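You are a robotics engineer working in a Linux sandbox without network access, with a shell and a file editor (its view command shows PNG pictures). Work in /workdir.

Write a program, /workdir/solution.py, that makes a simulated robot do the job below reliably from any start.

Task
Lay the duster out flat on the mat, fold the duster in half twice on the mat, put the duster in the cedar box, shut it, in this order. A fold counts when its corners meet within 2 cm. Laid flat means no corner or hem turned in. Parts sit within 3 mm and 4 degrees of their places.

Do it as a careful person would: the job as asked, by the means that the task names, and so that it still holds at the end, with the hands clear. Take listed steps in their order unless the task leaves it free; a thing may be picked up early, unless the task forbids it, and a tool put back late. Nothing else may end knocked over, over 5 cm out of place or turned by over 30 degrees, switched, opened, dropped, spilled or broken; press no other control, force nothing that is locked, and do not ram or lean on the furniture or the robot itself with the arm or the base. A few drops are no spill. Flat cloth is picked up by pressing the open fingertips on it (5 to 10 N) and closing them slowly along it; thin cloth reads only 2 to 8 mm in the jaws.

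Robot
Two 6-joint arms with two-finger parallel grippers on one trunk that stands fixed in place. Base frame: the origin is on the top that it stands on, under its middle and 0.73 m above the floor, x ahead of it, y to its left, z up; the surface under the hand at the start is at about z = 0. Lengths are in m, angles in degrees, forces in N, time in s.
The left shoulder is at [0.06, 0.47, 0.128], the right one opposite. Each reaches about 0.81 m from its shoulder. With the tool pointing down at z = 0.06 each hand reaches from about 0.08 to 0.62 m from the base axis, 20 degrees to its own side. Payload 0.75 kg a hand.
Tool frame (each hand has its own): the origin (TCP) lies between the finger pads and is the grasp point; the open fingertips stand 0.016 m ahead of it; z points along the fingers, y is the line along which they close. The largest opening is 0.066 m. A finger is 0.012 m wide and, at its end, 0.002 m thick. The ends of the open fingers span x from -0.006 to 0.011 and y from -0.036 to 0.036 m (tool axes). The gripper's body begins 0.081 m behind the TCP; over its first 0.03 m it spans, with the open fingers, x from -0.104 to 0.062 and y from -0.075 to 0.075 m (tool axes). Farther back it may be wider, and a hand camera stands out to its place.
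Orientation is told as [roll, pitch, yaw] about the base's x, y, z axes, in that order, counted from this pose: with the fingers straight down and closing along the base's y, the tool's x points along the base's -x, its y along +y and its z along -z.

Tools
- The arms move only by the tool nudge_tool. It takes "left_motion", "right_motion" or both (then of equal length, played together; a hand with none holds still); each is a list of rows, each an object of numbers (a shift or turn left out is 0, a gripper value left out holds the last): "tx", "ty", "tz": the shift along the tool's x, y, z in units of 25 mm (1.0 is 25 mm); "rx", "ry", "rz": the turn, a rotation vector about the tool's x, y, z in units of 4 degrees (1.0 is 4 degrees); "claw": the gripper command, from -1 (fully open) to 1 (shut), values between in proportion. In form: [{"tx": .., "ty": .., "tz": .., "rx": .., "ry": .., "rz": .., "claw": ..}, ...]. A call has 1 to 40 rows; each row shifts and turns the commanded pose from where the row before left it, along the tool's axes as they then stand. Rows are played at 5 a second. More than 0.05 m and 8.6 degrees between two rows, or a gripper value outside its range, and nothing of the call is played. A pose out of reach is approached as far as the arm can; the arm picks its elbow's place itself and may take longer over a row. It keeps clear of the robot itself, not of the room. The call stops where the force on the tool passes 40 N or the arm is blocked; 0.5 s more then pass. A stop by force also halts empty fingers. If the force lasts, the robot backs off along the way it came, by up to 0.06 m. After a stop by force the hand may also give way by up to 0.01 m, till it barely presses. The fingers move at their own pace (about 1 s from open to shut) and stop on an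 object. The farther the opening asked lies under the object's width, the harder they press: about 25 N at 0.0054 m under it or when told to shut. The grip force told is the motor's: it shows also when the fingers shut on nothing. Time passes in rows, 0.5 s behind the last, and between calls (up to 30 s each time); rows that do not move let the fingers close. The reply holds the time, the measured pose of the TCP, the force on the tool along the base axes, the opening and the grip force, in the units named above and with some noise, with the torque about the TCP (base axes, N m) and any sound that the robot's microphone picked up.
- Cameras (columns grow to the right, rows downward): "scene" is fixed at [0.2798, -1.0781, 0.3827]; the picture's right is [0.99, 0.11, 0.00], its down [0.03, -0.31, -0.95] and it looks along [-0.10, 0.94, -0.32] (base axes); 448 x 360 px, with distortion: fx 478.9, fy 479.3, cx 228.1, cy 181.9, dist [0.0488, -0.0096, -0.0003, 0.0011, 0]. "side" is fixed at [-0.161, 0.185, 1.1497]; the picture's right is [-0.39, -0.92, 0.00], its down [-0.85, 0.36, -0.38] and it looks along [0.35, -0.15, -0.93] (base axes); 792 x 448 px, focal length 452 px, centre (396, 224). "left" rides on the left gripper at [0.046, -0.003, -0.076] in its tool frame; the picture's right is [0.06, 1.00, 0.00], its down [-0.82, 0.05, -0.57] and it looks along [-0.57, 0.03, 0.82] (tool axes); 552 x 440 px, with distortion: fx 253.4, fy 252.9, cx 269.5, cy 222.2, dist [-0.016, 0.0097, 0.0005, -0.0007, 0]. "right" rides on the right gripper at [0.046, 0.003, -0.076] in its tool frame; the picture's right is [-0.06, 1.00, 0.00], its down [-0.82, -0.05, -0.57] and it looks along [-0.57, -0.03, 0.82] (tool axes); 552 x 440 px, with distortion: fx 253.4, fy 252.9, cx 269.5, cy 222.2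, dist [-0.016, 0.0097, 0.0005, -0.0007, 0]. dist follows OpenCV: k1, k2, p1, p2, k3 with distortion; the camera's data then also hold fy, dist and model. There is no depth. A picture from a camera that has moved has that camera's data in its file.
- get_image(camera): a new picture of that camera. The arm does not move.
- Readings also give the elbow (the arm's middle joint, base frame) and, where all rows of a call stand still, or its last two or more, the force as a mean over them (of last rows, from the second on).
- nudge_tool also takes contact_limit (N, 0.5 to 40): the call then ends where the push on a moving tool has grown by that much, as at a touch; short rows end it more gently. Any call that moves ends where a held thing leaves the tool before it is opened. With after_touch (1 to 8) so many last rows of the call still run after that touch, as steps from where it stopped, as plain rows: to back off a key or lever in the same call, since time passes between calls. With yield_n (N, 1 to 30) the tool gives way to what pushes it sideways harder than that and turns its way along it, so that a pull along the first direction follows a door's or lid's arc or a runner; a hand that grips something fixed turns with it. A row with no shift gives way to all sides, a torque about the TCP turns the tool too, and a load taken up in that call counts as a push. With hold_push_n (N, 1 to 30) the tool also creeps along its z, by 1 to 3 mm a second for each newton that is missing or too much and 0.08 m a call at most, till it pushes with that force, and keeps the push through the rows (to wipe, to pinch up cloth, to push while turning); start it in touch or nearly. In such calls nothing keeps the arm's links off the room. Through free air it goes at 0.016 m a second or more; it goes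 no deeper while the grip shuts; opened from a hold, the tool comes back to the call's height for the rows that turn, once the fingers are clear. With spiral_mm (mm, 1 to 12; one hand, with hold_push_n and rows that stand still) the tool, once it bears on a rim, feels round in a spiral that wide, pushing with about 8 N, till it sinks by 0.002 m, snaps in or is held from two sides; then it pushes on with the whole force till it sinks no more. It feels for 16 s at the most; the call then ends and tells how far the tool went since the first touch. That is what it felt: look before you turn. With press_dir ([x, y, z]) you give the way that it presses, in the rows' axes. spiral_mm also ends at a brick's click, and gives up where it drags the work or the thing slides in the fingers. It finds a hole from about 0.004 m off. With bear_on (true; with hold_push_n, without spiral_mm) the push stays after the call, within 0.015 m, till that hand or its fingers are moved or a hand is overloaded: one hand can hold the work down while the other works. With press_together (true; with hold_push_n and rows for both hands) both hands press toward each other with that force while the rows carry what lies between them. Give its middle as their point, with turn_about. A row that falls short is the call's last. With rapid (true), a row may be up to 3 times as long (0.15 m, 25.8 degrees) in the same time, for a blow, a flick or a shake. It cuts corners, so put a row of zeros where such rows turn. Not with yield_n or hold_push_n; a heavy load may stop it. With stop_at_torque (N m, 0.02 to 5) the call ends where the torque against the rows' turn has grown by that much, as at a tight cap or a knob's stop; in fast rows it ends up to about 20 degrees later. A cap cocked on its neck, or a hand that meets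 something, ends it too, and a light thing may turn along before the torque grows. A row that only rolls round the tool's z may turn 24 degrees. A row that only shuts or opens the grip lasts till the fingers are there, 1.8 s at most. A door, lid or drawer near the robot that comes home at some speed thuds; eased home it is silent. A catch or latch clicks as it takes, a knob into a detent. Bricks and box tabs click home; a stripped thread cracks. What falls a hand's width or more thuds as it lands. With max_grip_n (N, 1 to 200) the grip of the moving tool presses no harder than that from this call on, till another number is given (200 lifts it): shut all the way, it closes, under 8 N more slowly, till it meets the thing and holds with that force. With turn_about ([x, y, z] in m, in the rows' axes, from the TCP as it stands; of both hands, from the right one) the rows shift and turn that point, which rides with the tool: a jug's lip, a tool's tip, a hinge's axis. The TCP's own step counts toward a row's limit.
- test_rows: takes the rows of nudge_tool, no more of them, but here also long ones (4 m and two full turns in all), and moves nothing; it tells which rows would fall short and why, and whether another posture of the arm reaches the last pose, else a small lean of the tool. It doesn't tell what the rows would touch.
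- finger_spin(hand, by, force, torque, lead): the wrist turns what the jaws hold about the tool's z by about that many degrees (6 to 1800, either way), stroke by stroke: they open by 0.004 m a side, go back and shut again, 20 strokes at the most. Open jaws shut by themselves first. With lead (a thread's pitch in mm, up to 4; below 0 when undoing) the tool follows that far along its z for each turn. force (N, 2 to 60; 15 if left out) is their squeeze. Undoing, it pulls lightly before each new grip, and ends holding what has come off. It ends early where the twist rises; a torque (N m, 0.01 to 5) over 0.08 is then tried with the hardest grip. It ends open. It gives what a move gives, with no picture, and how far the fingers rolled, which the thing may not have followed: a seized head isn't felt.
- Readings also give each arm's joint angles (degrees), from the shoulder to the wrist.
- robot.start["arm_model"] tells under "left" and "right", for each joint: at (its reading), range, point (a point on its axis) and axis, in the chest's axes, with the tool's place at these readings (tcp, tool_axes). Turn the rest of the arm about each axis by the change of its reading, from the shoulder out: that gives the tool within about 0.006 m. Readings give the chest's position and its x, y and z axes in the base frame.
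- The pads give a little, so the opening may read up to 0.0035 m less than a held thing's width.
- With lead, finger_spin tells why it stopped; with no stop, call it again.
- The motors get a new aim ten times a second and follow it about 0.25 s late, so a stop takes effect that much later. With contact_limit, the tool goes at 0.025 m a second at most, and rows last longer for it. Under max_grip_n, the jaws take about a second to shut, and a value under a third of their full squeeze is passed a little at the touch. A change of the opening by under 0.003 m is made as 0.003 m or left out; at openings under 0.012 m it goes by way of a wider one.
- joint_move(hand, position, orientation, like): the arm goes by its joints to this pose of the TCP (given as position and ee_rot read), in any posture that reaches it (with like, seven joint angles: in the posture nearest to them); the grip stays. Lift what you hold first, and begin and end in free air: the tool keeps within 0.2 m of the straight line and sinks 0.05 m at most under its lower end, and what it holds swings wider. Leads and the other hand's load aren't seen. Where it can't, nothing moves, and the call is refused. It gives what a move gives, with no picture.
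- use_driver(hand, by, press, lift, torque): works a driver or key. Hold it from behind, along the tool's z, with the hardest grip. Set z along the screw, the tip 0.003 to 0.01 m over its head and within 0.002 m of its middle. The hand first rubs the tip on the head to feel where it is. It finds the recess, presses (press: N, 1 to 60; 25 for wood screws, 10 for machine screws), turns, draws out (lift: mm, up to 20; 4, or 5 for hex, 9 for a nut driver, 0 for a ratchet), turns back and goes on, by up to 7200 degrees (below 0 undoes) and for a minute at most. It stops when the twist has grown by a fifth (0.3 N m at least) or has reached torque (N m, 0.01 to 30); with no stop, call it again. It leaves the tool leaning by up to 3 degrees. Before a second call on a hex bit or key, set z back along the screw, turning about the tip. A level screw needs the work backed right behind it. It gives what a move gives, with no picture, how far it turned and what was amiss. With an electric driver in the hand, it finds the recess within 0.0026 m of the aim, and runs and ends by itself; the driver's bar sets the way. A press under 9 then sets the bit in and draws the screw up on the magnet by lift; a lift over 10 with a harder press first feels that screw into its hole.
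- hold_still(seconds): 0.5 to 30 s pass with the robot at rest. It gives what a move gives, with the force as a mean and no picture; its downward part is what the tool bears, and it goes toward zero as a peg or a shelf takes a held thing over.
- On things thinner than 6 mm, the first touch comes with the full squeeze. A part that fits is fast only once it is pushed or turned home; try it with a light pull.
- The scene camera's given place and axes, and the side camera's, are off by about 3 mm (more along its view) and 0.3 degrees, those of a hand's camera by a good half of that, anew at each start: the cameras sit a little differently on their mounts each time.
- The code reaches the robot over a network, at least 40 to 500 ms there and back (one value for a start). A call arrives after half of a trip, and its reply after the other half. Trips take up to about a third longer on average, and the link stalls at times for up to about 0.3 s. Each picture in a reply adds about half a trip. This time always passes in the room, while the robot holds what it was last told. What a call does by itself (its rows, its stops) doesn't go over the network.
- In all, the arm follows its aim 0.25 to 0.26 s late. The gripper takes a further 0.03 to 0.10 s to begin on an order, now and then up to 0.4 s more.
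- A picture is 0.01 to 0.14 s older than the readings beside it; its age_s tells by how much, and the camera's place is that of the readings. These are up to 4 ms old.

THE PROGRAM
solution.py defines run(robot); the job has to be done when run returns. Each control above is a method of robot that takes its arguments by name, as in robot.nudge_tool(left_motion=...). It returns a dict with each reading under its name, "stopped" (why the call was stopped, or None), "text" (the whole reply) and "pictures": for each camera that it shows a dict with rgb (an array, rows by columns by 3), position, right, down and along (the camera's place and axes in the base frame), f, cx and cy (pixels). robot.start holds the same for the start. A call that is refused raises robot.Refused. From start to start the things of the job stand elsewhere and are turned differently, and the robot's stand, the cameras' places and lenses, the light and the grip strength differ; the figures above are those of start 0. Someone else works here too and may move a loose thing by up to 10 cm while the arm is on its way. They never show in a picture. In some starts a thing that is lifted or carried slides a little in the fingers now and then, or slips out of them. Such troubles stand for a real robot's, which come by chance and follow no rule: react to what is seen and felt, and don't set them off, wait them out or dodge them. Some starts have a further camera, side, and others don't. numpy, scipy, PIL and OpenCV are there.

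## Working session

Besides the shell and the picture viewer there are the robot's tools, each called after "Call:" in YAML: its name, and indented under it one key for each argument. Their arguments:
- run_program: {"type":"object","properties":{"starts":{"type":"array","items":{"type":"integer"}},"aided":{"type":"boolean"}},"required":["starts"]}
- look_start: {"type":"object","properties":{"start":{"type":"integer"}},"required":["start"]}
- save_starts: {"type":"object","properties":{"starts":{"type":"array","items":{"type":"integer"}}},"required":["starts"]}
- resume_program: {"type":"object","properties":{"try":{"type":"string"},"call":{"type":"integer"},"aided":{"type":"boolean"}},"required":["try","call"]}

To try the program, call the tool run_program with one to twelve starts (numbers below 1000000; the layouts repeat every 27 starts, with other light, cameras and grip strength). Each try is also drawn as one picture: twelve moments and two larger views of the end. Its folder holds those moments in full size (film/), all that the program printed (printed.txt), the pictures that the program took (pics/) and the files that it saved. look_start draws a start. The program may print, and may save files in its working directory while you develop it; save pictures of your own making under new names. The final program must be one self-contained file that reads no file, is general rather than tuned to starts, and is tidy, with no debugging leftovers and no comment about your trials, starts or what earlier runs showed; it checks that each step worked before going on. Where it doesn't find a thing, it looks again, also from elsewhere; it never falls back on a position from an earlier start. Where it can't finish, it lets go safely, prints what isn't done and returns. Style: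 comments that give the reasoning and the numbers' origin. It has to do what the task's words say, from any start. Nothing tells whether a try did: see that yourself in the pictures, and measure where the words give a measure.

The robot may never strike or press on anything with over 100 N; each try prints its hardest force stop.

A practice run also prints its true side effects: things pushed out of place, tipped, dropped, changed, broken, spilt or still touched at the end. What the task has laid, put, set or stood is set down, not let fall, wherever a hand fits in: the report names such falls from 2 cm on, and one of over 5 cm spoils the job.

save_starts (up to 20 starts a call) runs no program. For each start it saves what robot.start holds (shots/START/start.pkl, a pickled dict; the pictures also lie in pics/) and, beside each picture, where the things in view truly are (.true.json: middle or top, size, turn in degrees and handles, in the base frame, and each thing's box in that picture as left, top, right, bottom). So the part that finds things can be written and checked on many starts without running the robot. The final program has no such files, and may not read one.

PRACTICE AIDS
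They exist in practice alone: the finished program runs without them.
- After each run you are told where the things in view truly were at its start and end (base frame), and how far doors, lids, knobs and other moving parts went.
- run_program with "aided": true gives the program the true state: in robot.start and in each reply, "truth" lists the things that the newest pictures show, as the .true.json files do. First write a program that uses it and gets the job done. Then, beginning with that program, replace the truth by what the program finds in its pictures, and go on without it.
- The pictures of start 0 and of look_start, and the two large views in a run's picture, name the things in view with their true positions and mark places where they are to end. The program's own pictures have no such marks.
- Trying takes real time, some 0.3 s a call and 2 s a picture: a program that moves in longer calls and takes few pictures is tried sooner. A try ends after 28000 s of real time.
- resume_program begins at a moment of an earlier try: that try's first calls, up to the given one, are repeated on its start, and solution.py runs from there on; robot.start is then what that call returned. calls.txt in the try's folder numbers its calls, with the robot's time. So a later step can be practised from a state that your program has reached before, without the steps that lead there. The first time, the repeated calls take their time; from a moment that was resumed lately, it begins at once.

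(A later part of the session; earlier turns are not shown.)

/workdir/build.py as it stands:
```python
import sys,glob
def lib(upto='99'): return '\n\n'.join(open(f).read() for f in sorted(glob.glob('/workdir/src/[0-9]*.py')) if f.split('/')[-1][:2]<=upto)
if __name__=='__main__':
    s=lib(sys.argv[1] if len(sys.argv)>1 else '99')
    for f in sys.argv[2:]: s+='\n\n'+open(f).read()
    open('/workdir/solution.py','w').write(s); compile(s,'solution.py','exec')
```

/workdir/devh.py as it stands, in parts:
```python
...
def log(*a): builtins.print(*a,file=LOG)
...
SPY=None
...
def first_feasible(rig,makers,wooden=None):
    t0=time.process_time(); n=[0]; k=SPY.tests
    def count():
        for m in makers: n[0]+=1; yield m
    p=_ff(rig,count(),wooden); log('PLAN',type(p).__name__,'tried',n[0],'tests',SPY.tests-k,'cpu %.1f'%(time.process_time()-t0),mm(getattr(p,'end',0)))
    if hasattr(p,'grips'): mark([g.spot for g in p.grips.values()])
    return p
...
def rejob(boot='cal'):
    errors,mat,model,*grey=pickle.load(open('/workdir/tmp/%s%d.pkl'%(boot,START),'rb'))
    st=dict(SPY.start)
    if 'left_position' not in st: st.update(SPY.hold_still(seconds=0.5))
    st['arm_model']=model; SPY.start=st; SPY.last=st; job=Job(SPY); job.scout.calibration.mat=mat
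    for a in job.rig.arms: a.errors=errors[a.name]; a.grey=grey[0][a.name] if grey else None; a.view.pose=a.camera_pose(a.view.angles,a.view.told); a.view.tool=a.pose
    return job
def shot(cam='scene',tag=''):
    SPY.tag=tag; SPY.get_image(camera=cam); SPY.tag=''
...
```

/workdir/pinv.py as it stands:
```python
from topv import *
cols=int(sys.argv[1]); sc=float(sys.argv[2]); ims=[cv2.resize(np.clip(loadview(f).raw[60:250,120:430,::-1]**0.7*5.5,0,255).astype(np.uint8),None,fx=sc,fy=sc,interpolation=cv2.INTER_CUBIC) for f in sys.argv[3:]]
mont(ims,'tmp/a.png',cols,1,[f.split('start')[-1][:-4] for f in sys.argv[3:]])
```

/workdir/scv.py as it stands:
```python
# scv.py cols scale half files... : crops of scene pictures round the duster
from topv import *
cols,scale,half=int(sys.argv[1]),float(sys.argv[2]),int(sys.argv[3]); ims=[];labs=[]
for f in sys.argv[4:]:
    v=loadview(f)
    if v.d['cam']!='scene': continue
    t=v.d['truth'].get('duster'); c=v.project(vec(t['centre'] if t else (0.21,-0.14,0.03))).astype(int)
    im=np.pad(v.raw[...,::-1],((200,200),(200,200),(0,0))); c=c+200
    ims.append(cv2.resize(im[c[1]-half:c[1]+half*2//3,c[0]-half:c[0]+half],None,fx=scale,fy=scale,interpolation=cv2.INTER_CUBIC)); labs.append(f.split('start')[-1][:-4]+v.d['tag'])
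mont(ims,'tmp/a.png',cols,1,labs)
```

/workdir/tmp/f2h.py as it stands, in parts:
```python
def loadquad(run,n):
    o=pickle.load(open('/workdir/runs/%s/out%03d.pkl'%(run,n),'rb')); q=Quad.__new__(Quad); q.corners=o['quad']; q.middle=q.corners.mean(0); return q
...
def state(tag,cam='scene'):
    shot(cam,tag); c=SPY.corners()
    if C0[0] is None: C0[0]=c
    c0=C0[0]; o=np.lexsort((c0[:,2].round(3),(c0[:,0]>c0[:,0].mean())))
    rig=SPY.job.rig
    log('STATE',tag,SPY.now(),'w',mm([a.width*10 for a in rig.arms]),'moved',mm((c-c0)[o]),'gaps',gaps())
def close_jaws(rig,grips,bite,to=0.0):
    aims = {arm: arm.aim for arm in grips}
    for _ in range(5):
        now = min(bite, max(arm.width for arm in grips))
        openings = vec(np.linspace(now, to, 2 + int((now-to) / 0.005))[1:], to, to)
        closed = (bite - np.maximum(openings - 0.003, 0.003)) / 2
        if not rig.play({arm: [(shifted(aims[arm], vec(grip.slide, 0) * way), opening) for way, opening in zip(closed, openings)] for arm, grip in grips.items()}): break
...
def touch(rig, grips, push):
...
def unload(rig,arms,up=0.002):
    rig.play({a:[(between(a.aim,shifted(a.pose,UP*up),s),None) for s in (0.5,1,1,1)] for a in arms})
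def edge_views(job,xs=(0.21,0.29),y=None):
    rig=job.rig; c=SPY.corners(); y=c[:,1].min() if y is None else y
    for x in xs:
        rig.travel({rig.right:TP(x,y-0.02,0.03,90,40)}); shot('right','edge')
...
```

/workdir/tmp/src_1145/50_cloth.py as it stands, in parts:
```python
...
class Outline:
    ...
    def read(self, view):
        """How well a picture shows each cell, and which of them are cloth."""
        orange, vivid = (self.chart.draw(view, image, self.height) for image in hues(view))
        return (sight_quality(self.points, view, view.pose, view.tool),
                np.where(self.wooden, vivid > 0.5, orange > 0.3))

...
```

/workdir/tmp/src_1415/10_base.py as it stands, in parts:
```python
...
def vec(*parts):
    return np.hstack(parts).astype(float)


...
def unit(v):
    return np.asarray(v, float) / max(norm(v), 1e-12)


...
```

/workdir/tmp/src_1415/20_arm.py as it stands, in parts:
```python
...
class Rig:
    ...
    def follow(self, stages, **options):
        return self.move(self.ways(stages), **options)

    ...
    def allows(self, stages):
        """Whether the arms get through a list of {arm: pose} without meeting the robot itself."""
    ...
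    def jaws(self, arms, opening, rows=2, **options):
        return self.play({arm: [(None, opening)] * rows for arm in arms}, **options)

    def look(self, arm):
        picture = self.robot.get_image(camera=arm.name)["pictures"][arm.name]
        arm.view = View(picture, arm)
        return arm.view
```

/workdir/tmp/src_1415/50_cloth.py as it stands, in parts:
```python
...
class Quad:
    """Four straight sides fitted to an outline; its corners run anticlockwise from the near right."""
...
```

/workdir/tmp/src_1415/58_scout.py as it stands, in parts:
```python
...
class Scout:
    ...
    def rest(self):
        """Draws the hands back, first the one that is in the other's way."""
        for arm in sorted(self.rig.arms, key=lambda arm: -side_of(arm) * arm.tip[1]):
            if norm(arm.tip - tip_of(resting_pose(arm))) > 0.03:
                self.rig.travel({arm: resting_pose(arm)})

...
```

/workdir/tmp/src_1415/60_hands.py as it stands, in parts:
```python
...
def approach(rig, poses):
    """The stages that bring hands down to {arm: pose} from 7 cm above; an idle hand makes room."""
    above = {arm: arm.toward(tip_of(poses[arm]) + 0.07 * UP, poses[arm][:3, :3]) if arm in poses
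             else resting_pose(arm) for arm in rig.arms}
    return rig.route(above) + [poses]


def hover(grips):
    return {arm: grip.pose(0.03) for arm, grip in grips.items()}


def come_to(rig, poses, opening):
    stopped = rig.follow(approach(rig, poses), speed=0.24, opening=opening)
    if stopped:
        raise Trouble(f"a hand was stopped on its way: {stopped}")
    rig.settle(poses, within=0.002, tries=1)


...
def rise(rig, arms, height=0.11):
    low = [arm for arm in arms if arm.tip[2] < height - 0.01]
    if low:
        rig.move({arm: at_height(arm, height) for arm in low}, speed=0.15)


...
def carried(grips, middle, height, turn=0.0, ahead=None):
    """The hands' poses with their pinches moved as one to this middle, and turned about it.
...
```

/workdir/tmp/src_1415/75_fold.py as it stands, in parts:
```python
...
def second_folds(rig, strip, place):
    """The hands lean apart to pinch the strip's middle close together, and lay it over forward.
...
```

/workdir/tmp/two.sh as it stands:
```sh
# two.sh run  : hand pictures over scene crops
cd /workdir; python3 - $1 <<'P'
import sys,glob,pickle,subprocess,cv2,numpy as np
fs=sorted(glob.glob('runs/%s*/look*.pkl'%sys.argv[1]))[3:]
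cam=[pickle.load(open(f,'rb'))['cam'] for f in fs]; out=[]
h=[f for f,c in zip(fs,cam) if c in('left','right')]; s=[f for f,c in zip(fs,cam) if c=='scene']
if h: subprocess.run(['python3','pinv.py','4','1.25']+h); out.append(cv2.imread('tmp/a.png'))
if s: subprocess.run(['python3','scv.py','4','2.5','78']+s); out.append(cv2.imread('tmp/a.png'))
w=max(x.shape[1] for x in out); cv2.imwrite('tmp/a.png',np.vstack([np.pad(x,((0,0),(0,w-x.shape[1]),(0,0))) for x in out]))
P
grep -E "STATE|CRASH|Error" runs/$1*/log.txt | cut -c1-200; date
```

View /workdir/tmp/a.png

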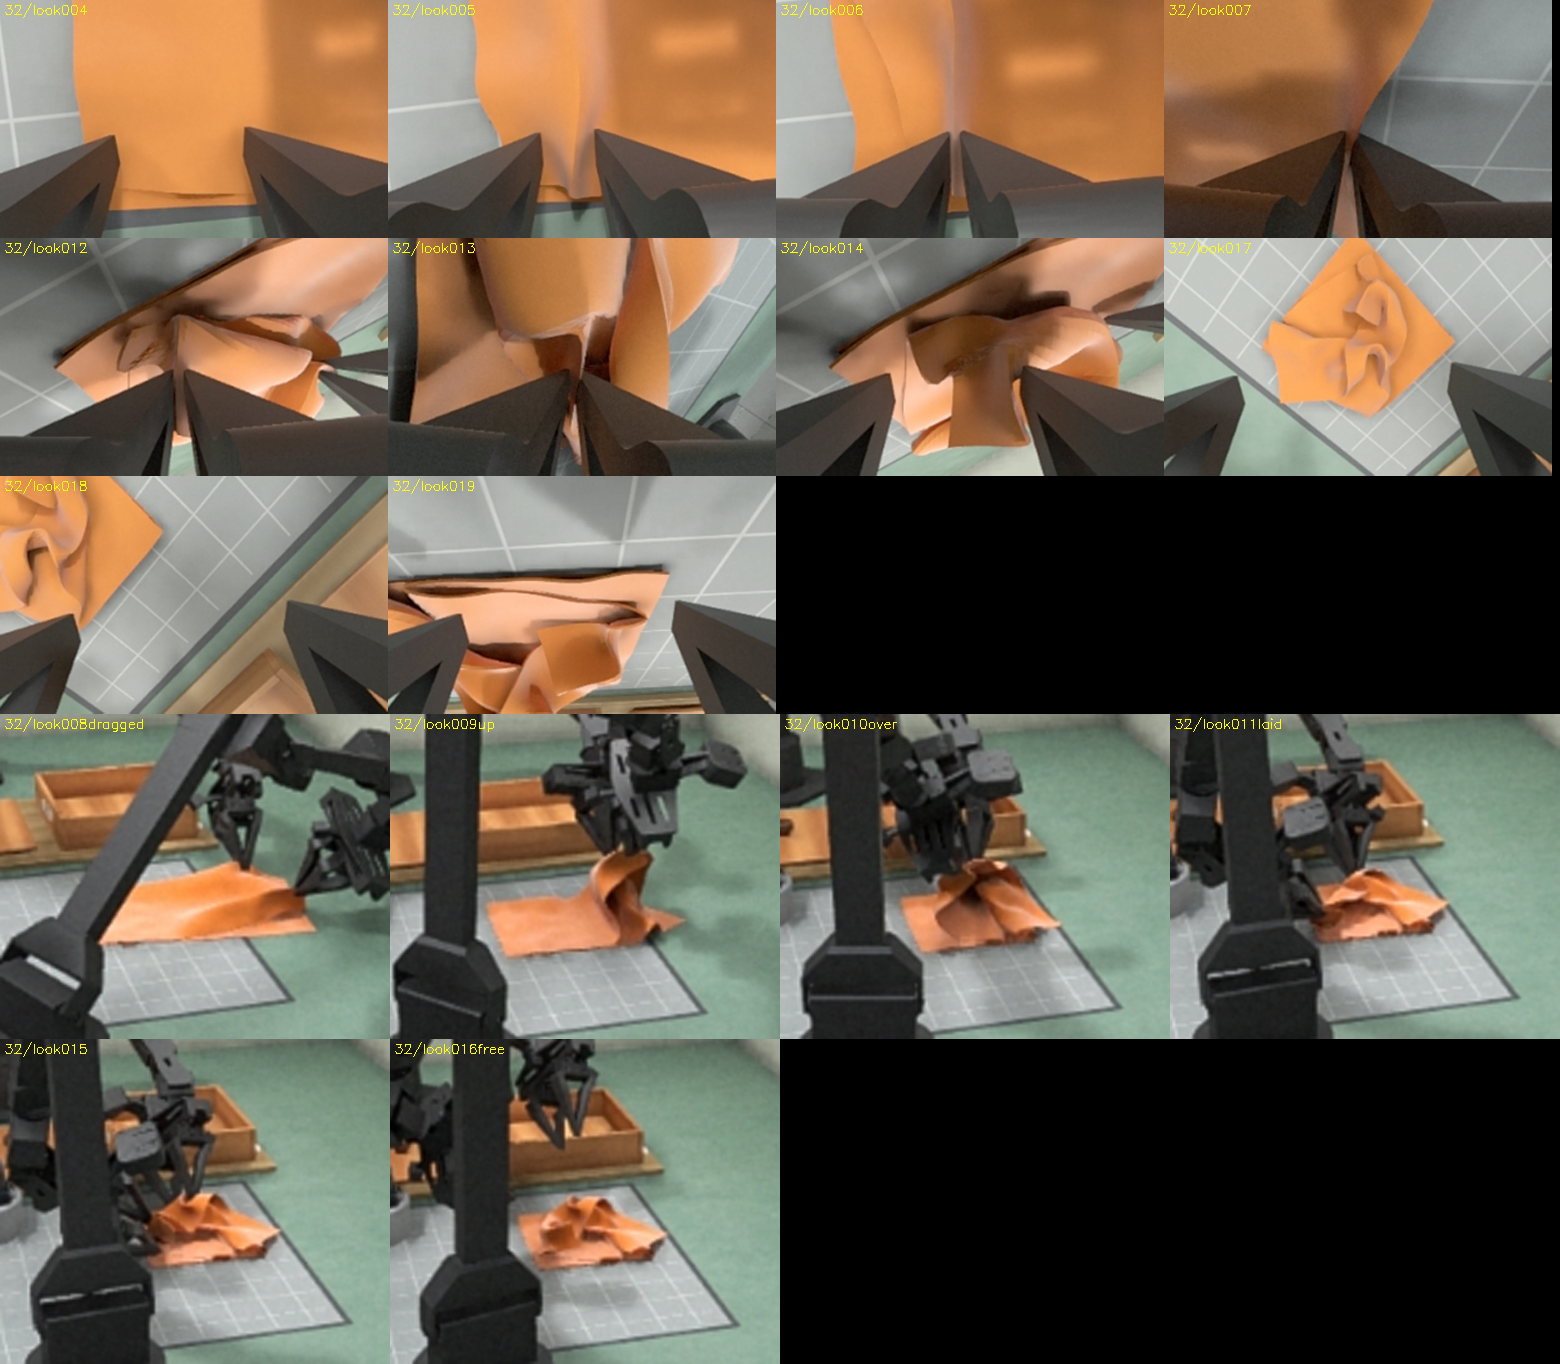

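```bash
cd /workdir; sed -n 1,40p runs/068_start32/log.txt | cut -c1-220; for r in 063 064 065 066 067; do echo == $r; grep -E "STATE| r [0-9]" runs/${r}_start32/log.txt | cut -c1-170 | sed -n 4,24p; done
```

```text
 #1 look 1 left 
 #2 look 2 right 
 #3 t269.9 r 8 [0.2702, -0.2612, 0.2155] [3.0, -0.4, 54.5] F [7.1, 6.7, 2.9] w 0.0657 0.0   
 #4 look 3 scene start
STATE start t270 #4 w [660, 657] moved [[0, 0, 0], [0, 0, 0], [0, 0, 0], [0, 0, 0]] gaps [7, 270, 8, 268, 276, 263]
STATE feas False
 #5 t273.5 l 11 [0.286, -0.0522, 0.0543] [-1.7, -25.9, -0.2] F [-0.3, -2.7, 5.0] w 0.0399 0.1   
 #5 t273.5 r 11 [0.3444, -0.1507, 0.0516] [5.5, 31.2, 3.0] F [0.9, 0.9, 3.4] w 0.0399 0.1   
 #6 t274.8 l 2 [0.2883, -0.0506, 0.0433] [-0.9, -25.6, -0.2] F [-3.9, 14.3, 1.7] w 0.0399 0.1   
 #6 t274.8 r 2 [0.3406, -0.1546, 0.0458] [5.0, 31.8, 2.8] F [2.7, 2.9, 3.2] w 0.0399 0.1   
 #7 t276.1 l 2 [0.2899, -0.0504, 0.0433] [-1.1, -25.4, 0.1] F [-3.8, 12.35, 1.42] w 0.03 0.1   
 #8 t278.1 l 6 [0.2904, -0.0529, 0.0346] [-1.4, -25.5, 0.1] F [-2.08, 6.57, 2.62] w 0.03 0.0   
 #8 t278.1 r 6 [0.3417, -0.1543, 0.0346] [5.1, 31.6, 2.9] F [0.06, 0.73, 3.66] w 0.0399 0.1   
 #9 t279.9 l 5 [0.2911, -0.0543, 0.0225] [-1.8, -25.6, 0.5] F [0.38, -2.2, 4.5] w 0.03 0.1   
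 #9 t279.9 r 5 [0.3443, -0.1551, 0.0219] [5.2, 31.5, 3.0] F [0.99, 1.02, 4.61] w 0.0399 0.0   
 #10 t281.8 l 5 [0.2913, -0.0549, 0.0221] [-2.0, -25.9, 0.5] F [1.22, -5.19, 6.62] w 0.0297 0.0   
 #10 t281.8 r 5 [0.3442, -0.1549, 0.0211] [5.3, 31.5, 3.0] F [-2.86, -2.09, 9.9] w 0.0399 0.1   
 #11 t283.6 l 5 [0.2913, -0.055, 0.022] [-2.0, -26.0, 0.5] F [-0.44, -0.56, 7.32] w 0.0297 0.1   
 #11 t283.6 r 5 [0.3445, -0.1547, 0.0209] [5.4, 31.6, 2.9] F [0.42, -0.38, 16.81] w 0.0402 1.2   
 #12 look 4 right down
STATE down t284 #12 w [297, 402] moved [[0, 0, 0], [0, 0, 0], [0, 0, -1], [-1, -1, 0]] gaps [7, 270, 10, 267, 276, 262]
 #13 t286.3 l 7 [0.2926, -0.0618, 0.0219] [-2.0, -26.0, 0.7] F [-4.07, 15.74, 5.87] w 0.0159 0.0   
 #13 t286.3 r 7 [0.3482, -0.148, 0.0207] [5.3, 31.4, 2.1] F [-8.15, -9.66, 15.83] w 0.0165 2.7   
 #14 look 5 right c18
STATE c18 t286 #14 w [159, 165] moved [[3, -2, 0], [3, -2, 1], [2, 9, 0], [5, 19, -1]] gaps [7, 269, 9, 270, 275, 264]
 #15 t293.6 l 6 [0.2913, -0.0656, 0.0282] [-1.5, -25.5, 0.5] F [-3.5, 13.22, 0.47] w 0.0021 12.6   
 #15 t293.6 r 6 [0.3453, -0.1398, 0.0245] [4.9, 31.7, 2.6] F [-7.41, -6.41, 1.54] w 0.0024 26.3   
 #16 look 6 right shut
STATE shut t294 #16 w [21, 24] moved [[4, -3, 0], [4, -2, 1], [4, 7, 0], [5, 31, 0]] gaps [7, 270, 23, 270, 276, 264]
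 #17 look 7 left 
 #18 t297.1 l 9 [0.3954, -0.0538, 0.0444] [-44.6, 1.1, -1.2] F [-9.4, 9.7, 1.4] w 0.0021 12.9   
 #18 t297.1 r 9 [0.4434, -0.1465, 0.0467] [33.2, 25.5, 15.7] F [-13.9, -6.0, 0.4] w 0.0024 26.1   
 #19 look 8 scene dragged
STATE dragged t297 #19 w [21, 24] moved [[94, 19, 0], [98, 17, 1], [91, 2, 0], [102, 45, 7]] gaps [5, 269, 42, 272, 270, 270]
 #20 t300.6 l 11 [0.3329, -0.052, 0.0838] [-19.1, -40.8, -65.2] F [10.0, -12.6, -4.1] w 0.0021 12.8   
 #20 t300.6 r 11 [0.3336, -0.1429, 0.1243] [26.3, -2.7, -1.0] F [8.7, 7.6, -1.3] w 0.0024 26.4   
 #21 look 9 scene up
STATE up t301 #21 w [21, 24] moved [[99, 18, 0], [104, 16, 1], [65, 76, 0], [9, 46, 93]] gaps [5, 239, 118, 196, 240, 197]
 #22 t303.5 l 8 [0.265, -0.0511, 0.0694] [24.3, -38.5, -129.3] F [7.1, -13.3, -3.9] w 0.0021 12.4   
 #22 t303.5 r 8 [0.2237, -0.141, 0.0977] [26.1, -23.9, -12.2] F [3.2, 6.9, -1.9] w 0.0024 26.7   
== 063
 #7 t275.6 r 2 [0.2147, -0.1762, 0.0441] [-3.4, -46.2, 90.1] F [0.3, 0.8, 4.7] w 0.0657 0.1   
 #8 t277.6 r 6 [0.2169, -0.1775, 0.0288] [-3.8, -45.8, 90.1] F [0.39, 1.6, 4.26] w 0.0657 0.1   
 #9 t279.4 r 5 [0.2185, -0.1757, 0.0229] [-4.1, -46.5, 89.6] F [-0.21, 0.66, 7.74] w 0.063 0.1   
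 #10 t281.2 r 5 [0.2194, -0.1738, 0.0229] [-4.3, -47.2, 89.9] F [-5.07, -6.09, 19.16] w 0.063 0.4   
 #11 t283.0 r 5 [0.2198, -0.173, 0.0226] [-4.4, -47.6, 90.0] F [-5.03, -5.46, 21.09] w 0.063 0.1   
 #12 t284.8 r 5 [0.2201, -0.1725, 0.0226] [-4.4, -47.7, 89.9] F [-6.97, -8.07, 24.03] w 0.063 0.2   
STATE down t285 #13 w [630, 630] moved [[2, 0, 0], [2, 0, 0], [-1, 0, 0], [-1, 0, 0]] gaps [7, 267, 8, 265, 273, 260]
 #14 t287.5 r 6 [0.2198, -0.1702, 0.0227] [-4.6, -48.3, 90.2] F [-5.81, -3.78, 21.4] w 0.0444 1.9   
STATE r44 t288 #15 w [441, 444] moved [[11, 1, 0], [10, 2, 0], [-9, 0, 0], [-9, 1, 1]] gaps [7, 251, 9, 250, 257, 243]
 #16 t290.4 r 7 [0.2203, -0.1691, 0.0232] [-4.4, -48.3, 89.9] F [-2.96, -1.75, 19.23] w 0.0231 0.8  STOP stopped in row 6 (right hand): the held thing left the tool; the 
 #17 t291.9 r 3 [0.2206, -0.171, 0.0226] [-5.5, -48.2, 91.5] F [2.31, 9.78, 14.18] w 0.0231 1.3   
STATE r24 t292 #18 w [228, 231] moved [[23, 1, 0], [22, 1, 0], [-17, 3, 0], [-20, 4, 1]] gaps [8, 230, 11, 226, 237, 219]
 #19 t294.1 r 7 [0.2211, -0.1729, 0.0232] [-5.3, -48.0, 91.0] F [0.75, 7.23, 14.95] w 0.0141 0.1  STOP stopped in row 2 (right hand): the held thing left the tool; the co
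 #20 t296.3 r 5 [0.2228, -0.1737, 0.0226] [-5.5, -48.0, 90.8] F [0.06, 4.59, 16.94] w 0.0036 33.5   
STATE right t296 #21 w [33, 36] moved [[22, 6, 0], [22, 7, 1], [-16, 5, 0], [-27, 4, 1]] gaps [7, 233, 19, 220, 238, 214]
 #22 t299.9 r 12 [0.1339, -0.1774, 0.1677] [-2.2, -46.0, 94.3] F [4.4, 10.5, 0.9] w 0.0036 32.7   
STATE hung t300 #23 w [33, 36] moved [[49, 9, 27], [15, 1, 38], [-212, 14, 25], [-198, 7, 50]] gaps [43, 15, 29, 57, 51, 35]
 #24 t303.5 r 11 [0.3114, -0.1733, 0.035] [-4.8, -47.5, 95.4] F [-5.1, -0.9, 10.2] w 0.0036 32.5   
STATE laid t304 #25 w [33, 36] moved [[107, 22, 1], [109, 11, 1], [-157, 25, 0], [-118, 12, -2]] gaps [14, 15, 34, 44, 10, 47]
 #26 t306.4 r 4 [0.314, -0.1776, 0.0294] [-4.4, -46.6, 94.9] F [-3.03, -0.49, 3.46] w 0.0297 0.0   
 #27 t308.3 r 5 [0.3101, -0.1798, 0.1181] [-2.2, -46.1, 93.7] F [1.6, 1.9, -6.9] w 0.0297 0.0   
== 064
 #7 t275.6 r 2 [0.2148, -0.176, 0.0439] [-3.6, -46.1, 90.1] F [0.8, 0.2, 4.6] w 0.0657 0.1   
 #8 t277.7 r 6 [0.2154, -0.1766, 0.0284] [-3.8, -45.9, 90.2] F [0.14, 1.67, 4.66] w 0.0657 0.1   
 #9 t279.5 r 5 [0.2182, -0.1758, 0.023] [-4.2, -46.6, 90.1] F [-0.36, 0.03, 9.39] w 0.063 0.1   
 #10 t281.3 r 5 [0.2195, -0.1737, 0.023] [-4.4, -47.5, 89.9] F [-3.26, -4.61, 17.64] w 0.063 0.1   
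 #11 t283.1 r 5 [0.2196, -0.1734, 0.023] [-4.3, -47.7, 89.9] F [-6.0, -4.86, 18.06] w 0.063 0.1   
STATE down t283 #12 w [630, 630] moved [[3, -1, 0], [2, 0, 0], [0, 0, 0], [-1, 0, 0]] gaps [7, 267, 9, 265, 274, 259]
 #13 t288.0 r 10 [0.2197, -0.1725, 0.0228] [-4.5, -47.8, 90.4] F [-3.72, -1.89, 15.28] w 0.0276 2.1   
STATE r28 t288 #14 w [273, 276] moved [[23, -4, 0], [22, -4, 0], [-16, 2, 0], [-16, 3, 1]] gaps [8, 231, 9, 230, 238, 223]
 #15 t290.1 r 4 [0.2179, -0.1682, 0.0244] [-3.6, -48.2, 89.4] F [-1.29, -3.91, -0.22] w 0.0267 0.1   
STATE unl t290 #16 w [273, 267] moved [[21, -1, 0], [19, -1, 0], [-17, 2, 0], [-17, 3, 1]] gaps [8, 232, 9, 232, 240, 224]
 #17 t293.7 r 8 [0.2186, -0.1663, 0.026] [-4.2, -48.4, 90.2] F [-0.85, -2.9, -1.08] w 0.0057 3.1  STOP stopped in row 5 (left hand): the held thing left the tool; the com
 #18 t295.4 r 4 [0.2194, -0.1694, 0.0253] [-3.9, -48.0, 90.0] F [5.23, 6.75, 0.03] w 0.0042 29.9   
STATE right t295 #19 w [27, 42] moved [[14, 18, 0], [17, 19, 1], [-20, 1, 0], [-38, 1, 1]] gaps [4, 238, 26, 216, 241, 213]
 #20 t299.1 r 12 [0.1331, -0.1758, 0.1697] [-2.0, -46.0, 94.1] F [3.6, 13.7, -0.9] w 0.0042 30.1   
STATE hung t299 #21 w [27, 42] moved [[37, -3, 27], [39, -3, 31], [-219, 1, 24], [-199, -3, 51]] gaps [7, 19, 32, 39, 23, 41]
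 #22 t302.7 r 11 [0.3077, -0.1752, 0.0304] [-3.5, -46.5, 94.7] F [-5.6, 0.4, 3.8] w 0.0042 29.9   
STATE laid t303 #23 w [27, 42] moved [[99, 2, 1], [107, 2, 4], [-170, 10, 0], [-107, 0, -2]] gaps [6, 9, 56, 58, 9, 60]
 #24 t305.4 r 4 [0.3121, -0.1794, 0.0291] [-3.5, -46.3, 94.1] F [-6.27, -2.27, 2.73] w 0.0303 0.0   
 #25 t307.3 r 5 [0.3099, -0.1794, 0.1192] [-1.9, -46.0, 93.5] F [0.2, 1.7, -8.2] w 0.0303 0.1   
STATE free t307 #26 w [297, 303] moved [[99, 2, 1], [108, 2, 3], [-170, 10, 0], [-107, 0, -2]] gaps [5, 9, 56, 57, 9, 60]
== 065
 #7 t275.6 r 2 [0.2142, -0.1759, 0.0444] [-3.5, -46.1, 90.3] F [-1.1, 1.7, 3.1] w 0.0657 0.1   
 #8 t277.6 r 6 [0.2156, -0.1774, 0.0279] [-3.3, -45.9, 90.1] F [-0.21, 0.86, 4.52] w 0.0657 0.0   
 #9 t279.4 r 5 [0.218, -0.1755, 0.0231] [-3.9, -46.4, 90.2] F [0.57, -0.82, 7.53] w 0.063 1.3   
 #10 t281.2 r 5 [0.2189, -0.174, 0.0229] [-4.2, -47.0, 90.2] F [-3.07, -4.48, 15.84] w 0.0627 0.3   
 #11 t283.0 r 5 [0.2197, -0.1725, 0.0227] [-4.4, -47.6, 90.2] F [-4.81, -5.98, 20.78] w 0.0627 0.1   
 #15 t291.5 r 10 [0.2199, -0.171, 0.0226] [-4.2, -47.9, 90.2] F [-2.62, -2.54, 16.63] w 0.0258 3.5   
STATE r26 t292 #16 w [255, 258] moved [[24, -6, 0], [23, -6, 0], [-17, 1, 0], [-16, 2, 1]] gaps [8, 229, 8, 229, 236, 222]
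 #17 t293.6 r 4 [0.2188, -0.1667, 0.025] [-3.7, -48.2, 90.0] F [-1.1, -2.62, -2.08] w 0.0246 0.1   
STATE unl t294 #18 w [252, 246] moved [[24, -6, 0], [23, -5, 0], [-17, 1, 0], [-16, 3, 0]] gaps [7, 229, 7, 229, 236, 222]
 #19 t297.3 r 8 [0.2192, -0.166, 0.0256] [-3.9, -48.3, 90.2] F [-0.64, -1.76, -0.37] w 0.0036 32.8   
STATE shut t297 #20 w [33, 36] moved [[28, 1, 0], [31, 1, 1], [-15, 7, 0], [-18, 8, 1]] gaps [5, 227, 11, 219, 230, 216]
 #22 t301.6 r 12 [0.1335, -0.1731, 0.1719] [-2.0, -46.4, 94.0] F [4.1, 9.6, 0.9] w 0.0033 32.7   
STATE hung t302 #23 w [33, 33] moved [[46, -9, 45], [49, -13, 47], [-220, 55, 26], [-191, 36, 43]] gaps [8, 51, 35, 43, 58, 37]
 #24 t305.1 r 11 [0.3116, -0.1703, 0.0304] [-4.0, -47.2, 94.9] F [-6.0, -1.4, 5.1] w 0.0033 32.5   
STATE laid t305 #25 w [33, 33] moved [[122, -3, 0], [125, -6, 0], [-143, 53, 0], [-104, 38, -2]] gaps [6, 39, 35, 47, 45, 42]
 #26 t312.0 r 4 [0.3156, -0.1734, 0.029] [-4.2, -47.1, 94.5] F [-3.38, -1.41, 3.08] w 0.0303 0.1   
 #27 t313.9 r 5 [0.3108, -0.1743, 0.1197] [-2.2, -46.8, 93.9] F [0.3, 1.7, -7.5] w 0.0303 0.0   
STATE free t314 #28 w [303, 303] moved [[121, -1, 0], [124, -4, -1], [-144, 54, 0], [-105, 39, -2]] gaps [6, 38, 35, 47, 44, 42]
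== 066
 #7 t275.6 r 2 [0.2143, -0.176, 0.0438] [-3.4, -46.1, 90.3] F [-0.8, 1.8, 4.7] w 0.0657 0.1   
 #8 t277.7 r 6 [0.2156, -0.1767, 0.0287] [-3.4, -45.7, 90.0] F [-0.59, 0.99, 4.54] w 0.0657 0.0   
 #9 t279.6 r 5 [0.2173, -0.1751, 0.0231] [-3.8, -46.6, 90.3] F [-0.63, 0.61, 8.98] w 0.063 0.6   
 #10 t281.4 r 5 [0.2184, -0.1733, 0.023] [-4.2, -47.4, 90.5] F [-3.62, -4.26, 16.95] w 0.0627 0.1   
 #11 t283.2 r 5 [0.2189, -0.1723, 0.0229] [-4.2, -47.6, 90.3] F [-3.8, -5.0, 18.35] w 0.0627 0.1   
 #15 t290.5 r 5 [0.2191, -0.172, 0.0228] [-4.3, -47.7, 90.3] F [-3.81, -4.31, 20.44] w 0.0627 0.1   
 #16 t295.2 r 10 [0.2206, -0.1707, 0.0227] [-4.4, -47.8, 90.3] F [-3.22, -2.59, 16.17] w 0.0255 2.7   
 #17 t296.9 r 4 [0.2196, -0.1666, 0.0247] [-4.0, -48.0, 90.1] F [-2.48, -3.15, -1.09] w 0.0246 0.1   
 #18 t300.0 r 7 [0.2206, -0.165, 0.0272] [-4.4, -48.8, 90.6] F [-2.23, -1.76, 1.75] w 0.0036 33.0   
STATE rshut t300 #19 w [255, 36] moved [[33, -14, 0], [38, -16, 1], [-24, 1, 0], [-31, 3, 0]] gaps [5, 213, 15, 199, 214, 198]
STATE shut t308 #21 w [45, 36] moved [[31, -7, 0], [36, -10, 0], [-24, 1, 0], [-31, 3, 0]] gaps [5, 215, 15, 201, 216, 200]
 #22 t311.9 r 13 [0.1337, -0.1736, 0.1707] [-2.3, -46.6, 94.4] F [4.7, 13.0, 0.1] w 0.0036 32.8   
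STATE hung t312 #23 w [36, 36] moved [[47, -15, 44], [48, -15, 46], [-194, 10, 24], [-174, 14, 49]] gaps [7, 36, 30, 48, 43, 43]
 #24 t314.0 r 4 [0.1702, -0.1719, 0.1464] [-3.4, -47.1, 95.4] F [-0.3, 3.6, 3.6] w 0.0036 32.7   
STATE d0 t314 #25 w [36, 36] moved [[83, -11, 18], [85, -8, 20], [-162, 19, 0], [-137, 23, 22]] gaps [6, 33, 29, 48, 38, 45]
STATE [166, -162, 131]
 #26 t316.2 r 4 [0.2115, -0.1722, 0.1126] [-3.3, -47.1, 95.1] F [-6.2, 0.9, -0.2] w 0.0036 33.0   
STATE d1 t316 #27 w [36, 36] moved [[101, -13, 1], [108, -10, 1], [-166, 12, 0], [-104, 26, -2]] gaps [2, 9, 55, 59, 8, 60]
STATE [206, -163, 96]
 #28 t318.0 r 3 [0.2364, -0.1709, 0.0921] [-3.2, -47.0, 95.0] F [-6.2, 0.0, 0.6] w 0.0036 32.9   
STATE d2 t318 #29 w [36, 36] moved [[98, -13, 2], [104, -11, 2], [-169, 11, 0], [-109, 33, -2]] gaps [2, 8, 56, 61, 9, 61]
== 067
 #6 t274.1 r 12 [0.3415, -0.1793, 0.0518] [-4.7, -47.6, 92.5] F [1.4, 0.0, 3.8] w 0.0438 0.1   
 #7 t275.4 r 2 [0.3412, -0.1841, 0.0452] [-3.6, -46.3, 91.7] F [0.1, 0.0, 4.9] w 0.0438 0.1   
 #8 t277.4 r 6 [0.3428, -0.1839, 0.0308] [-3.8, -46.4, 91.8] F [1.44, 0.43, 4.52] w 0.0438 0.1   
 #9 t279.2 r 5 [0.3446, -0.1837, 0.024] [-3.5, -46.9, 91.0] F [0.15, -0.25, 9.49] w 0.0441 1.1   
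 #10 t281.0 r 5 [0.3449, -0.1836, 0.0238] [-3.3, -47.0, 90.5] F [-2.67, -2.31, 11.34] w 0.0441 0.9   
STATE down t285 #13 w [441, 441] moved [[0, 0, 0], [0, 0, 0], [1, 1, 0], [1, 1, 4]] gaps [7, 271, 10, 269, 277, 264]
 #14 t287.3 r 6 [0.3401, -0.1829, 0.0238] [-3.6, -47.2, 90.3] F [8.41, 3.92, 6.33] w 0.0264 0.1   
STATE c28 t287 #15 w [267, 264] moved [[2, 0, 0], [2, 1, 1], [-3, 4, 0], [-5, 4, -1]] gaps [7, 265, 10, 261, 271, 255]
 #16 t289.6 r 5 [0.3266, -0.1826, 0.0239] [-4.1, -47.1, 90.5] F [8.98, 3.51, 6.57] w 0.0129 0.0   
STATE c14 t290 #17 w [132, 129] moved [[3, 2, 0], [4, 4, 2], [-4, 9, 0], [-15, 15, -1]] gaps [6, 263, 19, 249, 268, 244]
 #18 t291.9 r 5 [0.3048, -0.1806, 0.0237] [-4.3, -47.0, 91.0] F [8.24, 5.29, 3.47] w 0.0018 20.5   
STATE shut t292 #19 w [36, 18] moved [[3, 2, 0], [4, 4, 2], [-21, 15, 0], [-44, 27, -1]] gaps [6, 246, 33, 220, 251, 215]
 #21 t295.2 r 8 [0.4011, -0.1798, 0.048] [-3.7, -47.2, 91.9] F [-7.4, -1.7, 2.0] w 0.0018 20.9   
STATE dragged t295 #22 w [33, 18] moved [[83, -9, 0], [85, -9, 1], [86, 20, 0], [53, 28, 21]] gaps [5, 273, 47, 238, 277, 234]
STATE feas True
 #24 t299.0 r 11 [0.2428, -0.173, 0.1061] [-3.3, -47.2, 91.9] F [7.9, 7.4, -2.8] w 0.0018 21.7   
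STATE over t299 #25 w [33, 18] moved [[83, -9, 0], [85, -9, 1], [-37, 128, 3], [-104, 34, 81]] gaps [5, 192, 146, 115, 196, 114]
 #26 t301.8 r 7 [0.1733, -0.1681, 0.0359] [-4.5, -47.0, 91.8] F [0.6, 1.1, 3.6] w 0.0018 20.3   
STATE laid t302 #27 w [33, 18] moved [[81, -9, 0], [83, -8, 1], [-83, 112, 19], [-176, 39, 12]] gaps [5, 149, 125, 33, 152, 33]
 #29 t305.6 r 5 [0.1725, -0.1688, 0.0344] [-4.2, -46.8, 91.5] F [0.1, 0.41, 2.92] w 0.0498 0.1   
STATE open t306 #30 w [495, 498] moved [[80, -7, 0], [81, -6, 0], [-79, 109, 21], [-148, 39, 3]] gaps [5, 149, 106, 48, 154, 44]
```

```bash
cd /workdir; ls runs/065_start32 | head -30; tail -22 runs/065_start32/solution.py 2>/dev/null
```

```text
calls.txt
film
film.png
log.txt
look001.pkl
look002.pkl
look003.pkl
look004.pkl
look005.pkl
look006.pkl
look007.pkl
look008.pkl
look009.pkl
look010.pkl
pics
printed.txt
solution.py
    return ok
@patch(Rig,'follow')
def _(old,rig,stages,**k):
    r=old(rig,stages,**k)
    if SPY.kind[0]=='F' and holding(rig.arms) and SPY.corners() is not None:
        shot(tag='held'); c=SPY.corners(); log('HELD',mm([a.tip for a in rig.arms]),[a.width for a in rig.arms],mm(c))
    return r

def gaps():
    c=SPY.corners(); return mm([norm(c[i]-c[j]) for i,j in ((0,1),(1,2),(2,3),(3,0),(0,2),(1,3))])


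exec(open('/workdir/tmp/f2h.py').read())
def main():
    job=rejob(); rig=job.rig; L,R=rig.arms; SPY.kind='x'
    q=loadquad('060_start32',6); job.scout.rest(); state('start')
    plan=first_feasible(rig,second_folds(rig,q,job.place),job.scout.wooden)
    g=plan.grips
    come_to(rig,hover(g),0.064)
    touch(rig,g,{L:13,R:15})
    close_jaws(rig,g,0.064,0.026); state('r26','left'); unload(rig,[L,R],0.003); state('unl','left'); close_jaws(rig,g,0.064); state('shut','left'); shot('right')
    finish(job,plan)
```

```bash
cd /workdir; cat > exp.py <<'E'
exec(open('/workdir/tmp/f2h.py').read())
def main():
    job=rejob(); rig=job.rig; L,R=rig.arms; SPY.kind='x'
    q=loadquad('060_start32',6); job.scout.rest(); state('start')
    plan=first_feasible(rig,second_folds(rig,q,job.place),job.scout.wooden)
    g=plan.grips; mid=np.mean([x.spot for x in g.values()],0); u=unit(q.at(1,0.5)-q.at(0,0.5))
    at=lambda d,z: carried(g,mid+u*d,z)
    path=[at(-0.01,0.02),at(-0.07,0.035),at(-0.06,0.055),at(0.0,0.06),at(0.06,0.055),at(0.12,0.04),at(0.16,0.012)]
    log('STATE feas',rig.allows(approach(rig,hover(g))+path))
    come_to(rig,hover(g),0.064)
    touch(rig,g,{L:13,R:15})
    close_jaws(rig,g,0.064,0.026); unload(rig,[L,R],0.003); close_jaws(rig,g,0.064); state('shut','left'); shot('right')
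    rig.follow(path[:3],speed=0.1); state('back')
    for i in range(3,7):
        rig.follow(path[i:i+1],speed=0.1); state('p%d'%i)
    rig.jaws(rig.arms,0.03,rows=4); rise(rig,rig.arms); state('free')
    job.scout.rest(); job.last_seen=vec(0.3,-0.11); Quad(job.look(0.12,0.005))
    edge_views(job,(0.26,))
E
python3 build.py 99 devh.py exp.py
```

```text
(no output)
```

Call:
resume_program:
  try: "060_start32"
  call: 145
  aided: true

```text
start 32: the program ran to its end; ended at 338 s after 40 calls; force stops 0; side effects: none; picture: runs/069_start32/film.png
truly, at the start (base frame, m): duster middle [0.269, -0.467, 0.017], its own corners [[0.33, -0.558, 0.006], [0.255, -0.539, 0.025], [0.195, -0.348, 0.003], [0.332, -0.5, 0.007]], 30% lying open; mat top [0.158, -0.131, 0.0], turned 90.0 degrees; duster box top [0.288, 0.204, 0.017], turned -180.0 degrees; cedar lid middle [0.063, 0.204, 0.027], turned -90.0 degrees; cedar box middle [0.288, 0.204, 0.035], turned -90.0 degrees; cedar box job board middle [0.183, 0.204, 0.006], turned -90.0 degrees
truly, at the end (base frame, m): duster middle [0.328, -0.122, 0.008], its own corners [[0.246, -0.171, 0.003], [0.248, -0.169, 0.001], [0.322, -0.189, 0.001], [0.326, -0.184, 0.002]], 26% lying open; mat top [0.158, -0.131, 0.0], turned 90.0 degrees; duster box top [0.288, 0.204, 0.017], turned -180.0 degrees; cedar lid middle [0.063, 0.204, 0.027], turned -90.0 degrees; cedar box middle [0.288, 0.204, 0.035], turned -90.0 degrees; cedar box job board middle [0.183, 0.204, 0.006], turned -90.0 degrees
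```

```bash
cd /workdir; sh tmp/two.sh 069
```

```text
STATE start t270 #4 w [660, 657] moved [[0, 0, 0], [0, 0, 0], [0, 0, 0], [0, 0, 0]] gaps [7, 270, 8, 268, 276, 263]
STATE feas True
STATE shut t306 #19 w [33, 39] moved [[11, 16, 0], [14, 17, 0], [-25, -4, 0], [-42, -4, 1]] gaps [4, 237, 25, 215, 239, 212]
STATE back t309 #22 w [33, 39] moved [[-35, 5, 0], [-32, 6, 1], [-106, -2, 0], [-124, -2, 1]] gaps [4, 200, 26, 178, 203, 175]
STATE p3 t312 #24 w [33, 39] moved [[27, 10, 0], [30, 11, 1], [-107, -2, 0], [-121, -1, -1]] gaps [4, 139, 22, 120, 142, 118]
STATE p4 t314 #26 w [33, 39] moved [[78, 10, 0], [83, 10, 1], [-88, -1, 0], [-103, 3, -1]] gaps [4, 108, 23, 85, 108, 85]
STATE p5 t316 #28 w [33, 39] moved [[128, 8, 0], [133, 8, 1], [-43, -2, 0], [-57, 2, -1]] gaps [4, 102, 22, 81, 103, 81]
STATE p6 t319 #30 w [30, 39] moved [[167, 1, 0], [172, 1, 1], [-29, -3, 0], [-18, 4, -2]] gaps [4, 77, 6, 79, 77, 78]
STATE free t324 #33 w [300, 300] moved [[167, 1, 0], [171, 1, 0], [-29, -3, 0], [-17, 4, -1]] gaps [3, 77, 6, 81, 78, 79]
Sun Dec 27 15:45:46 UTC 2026
```

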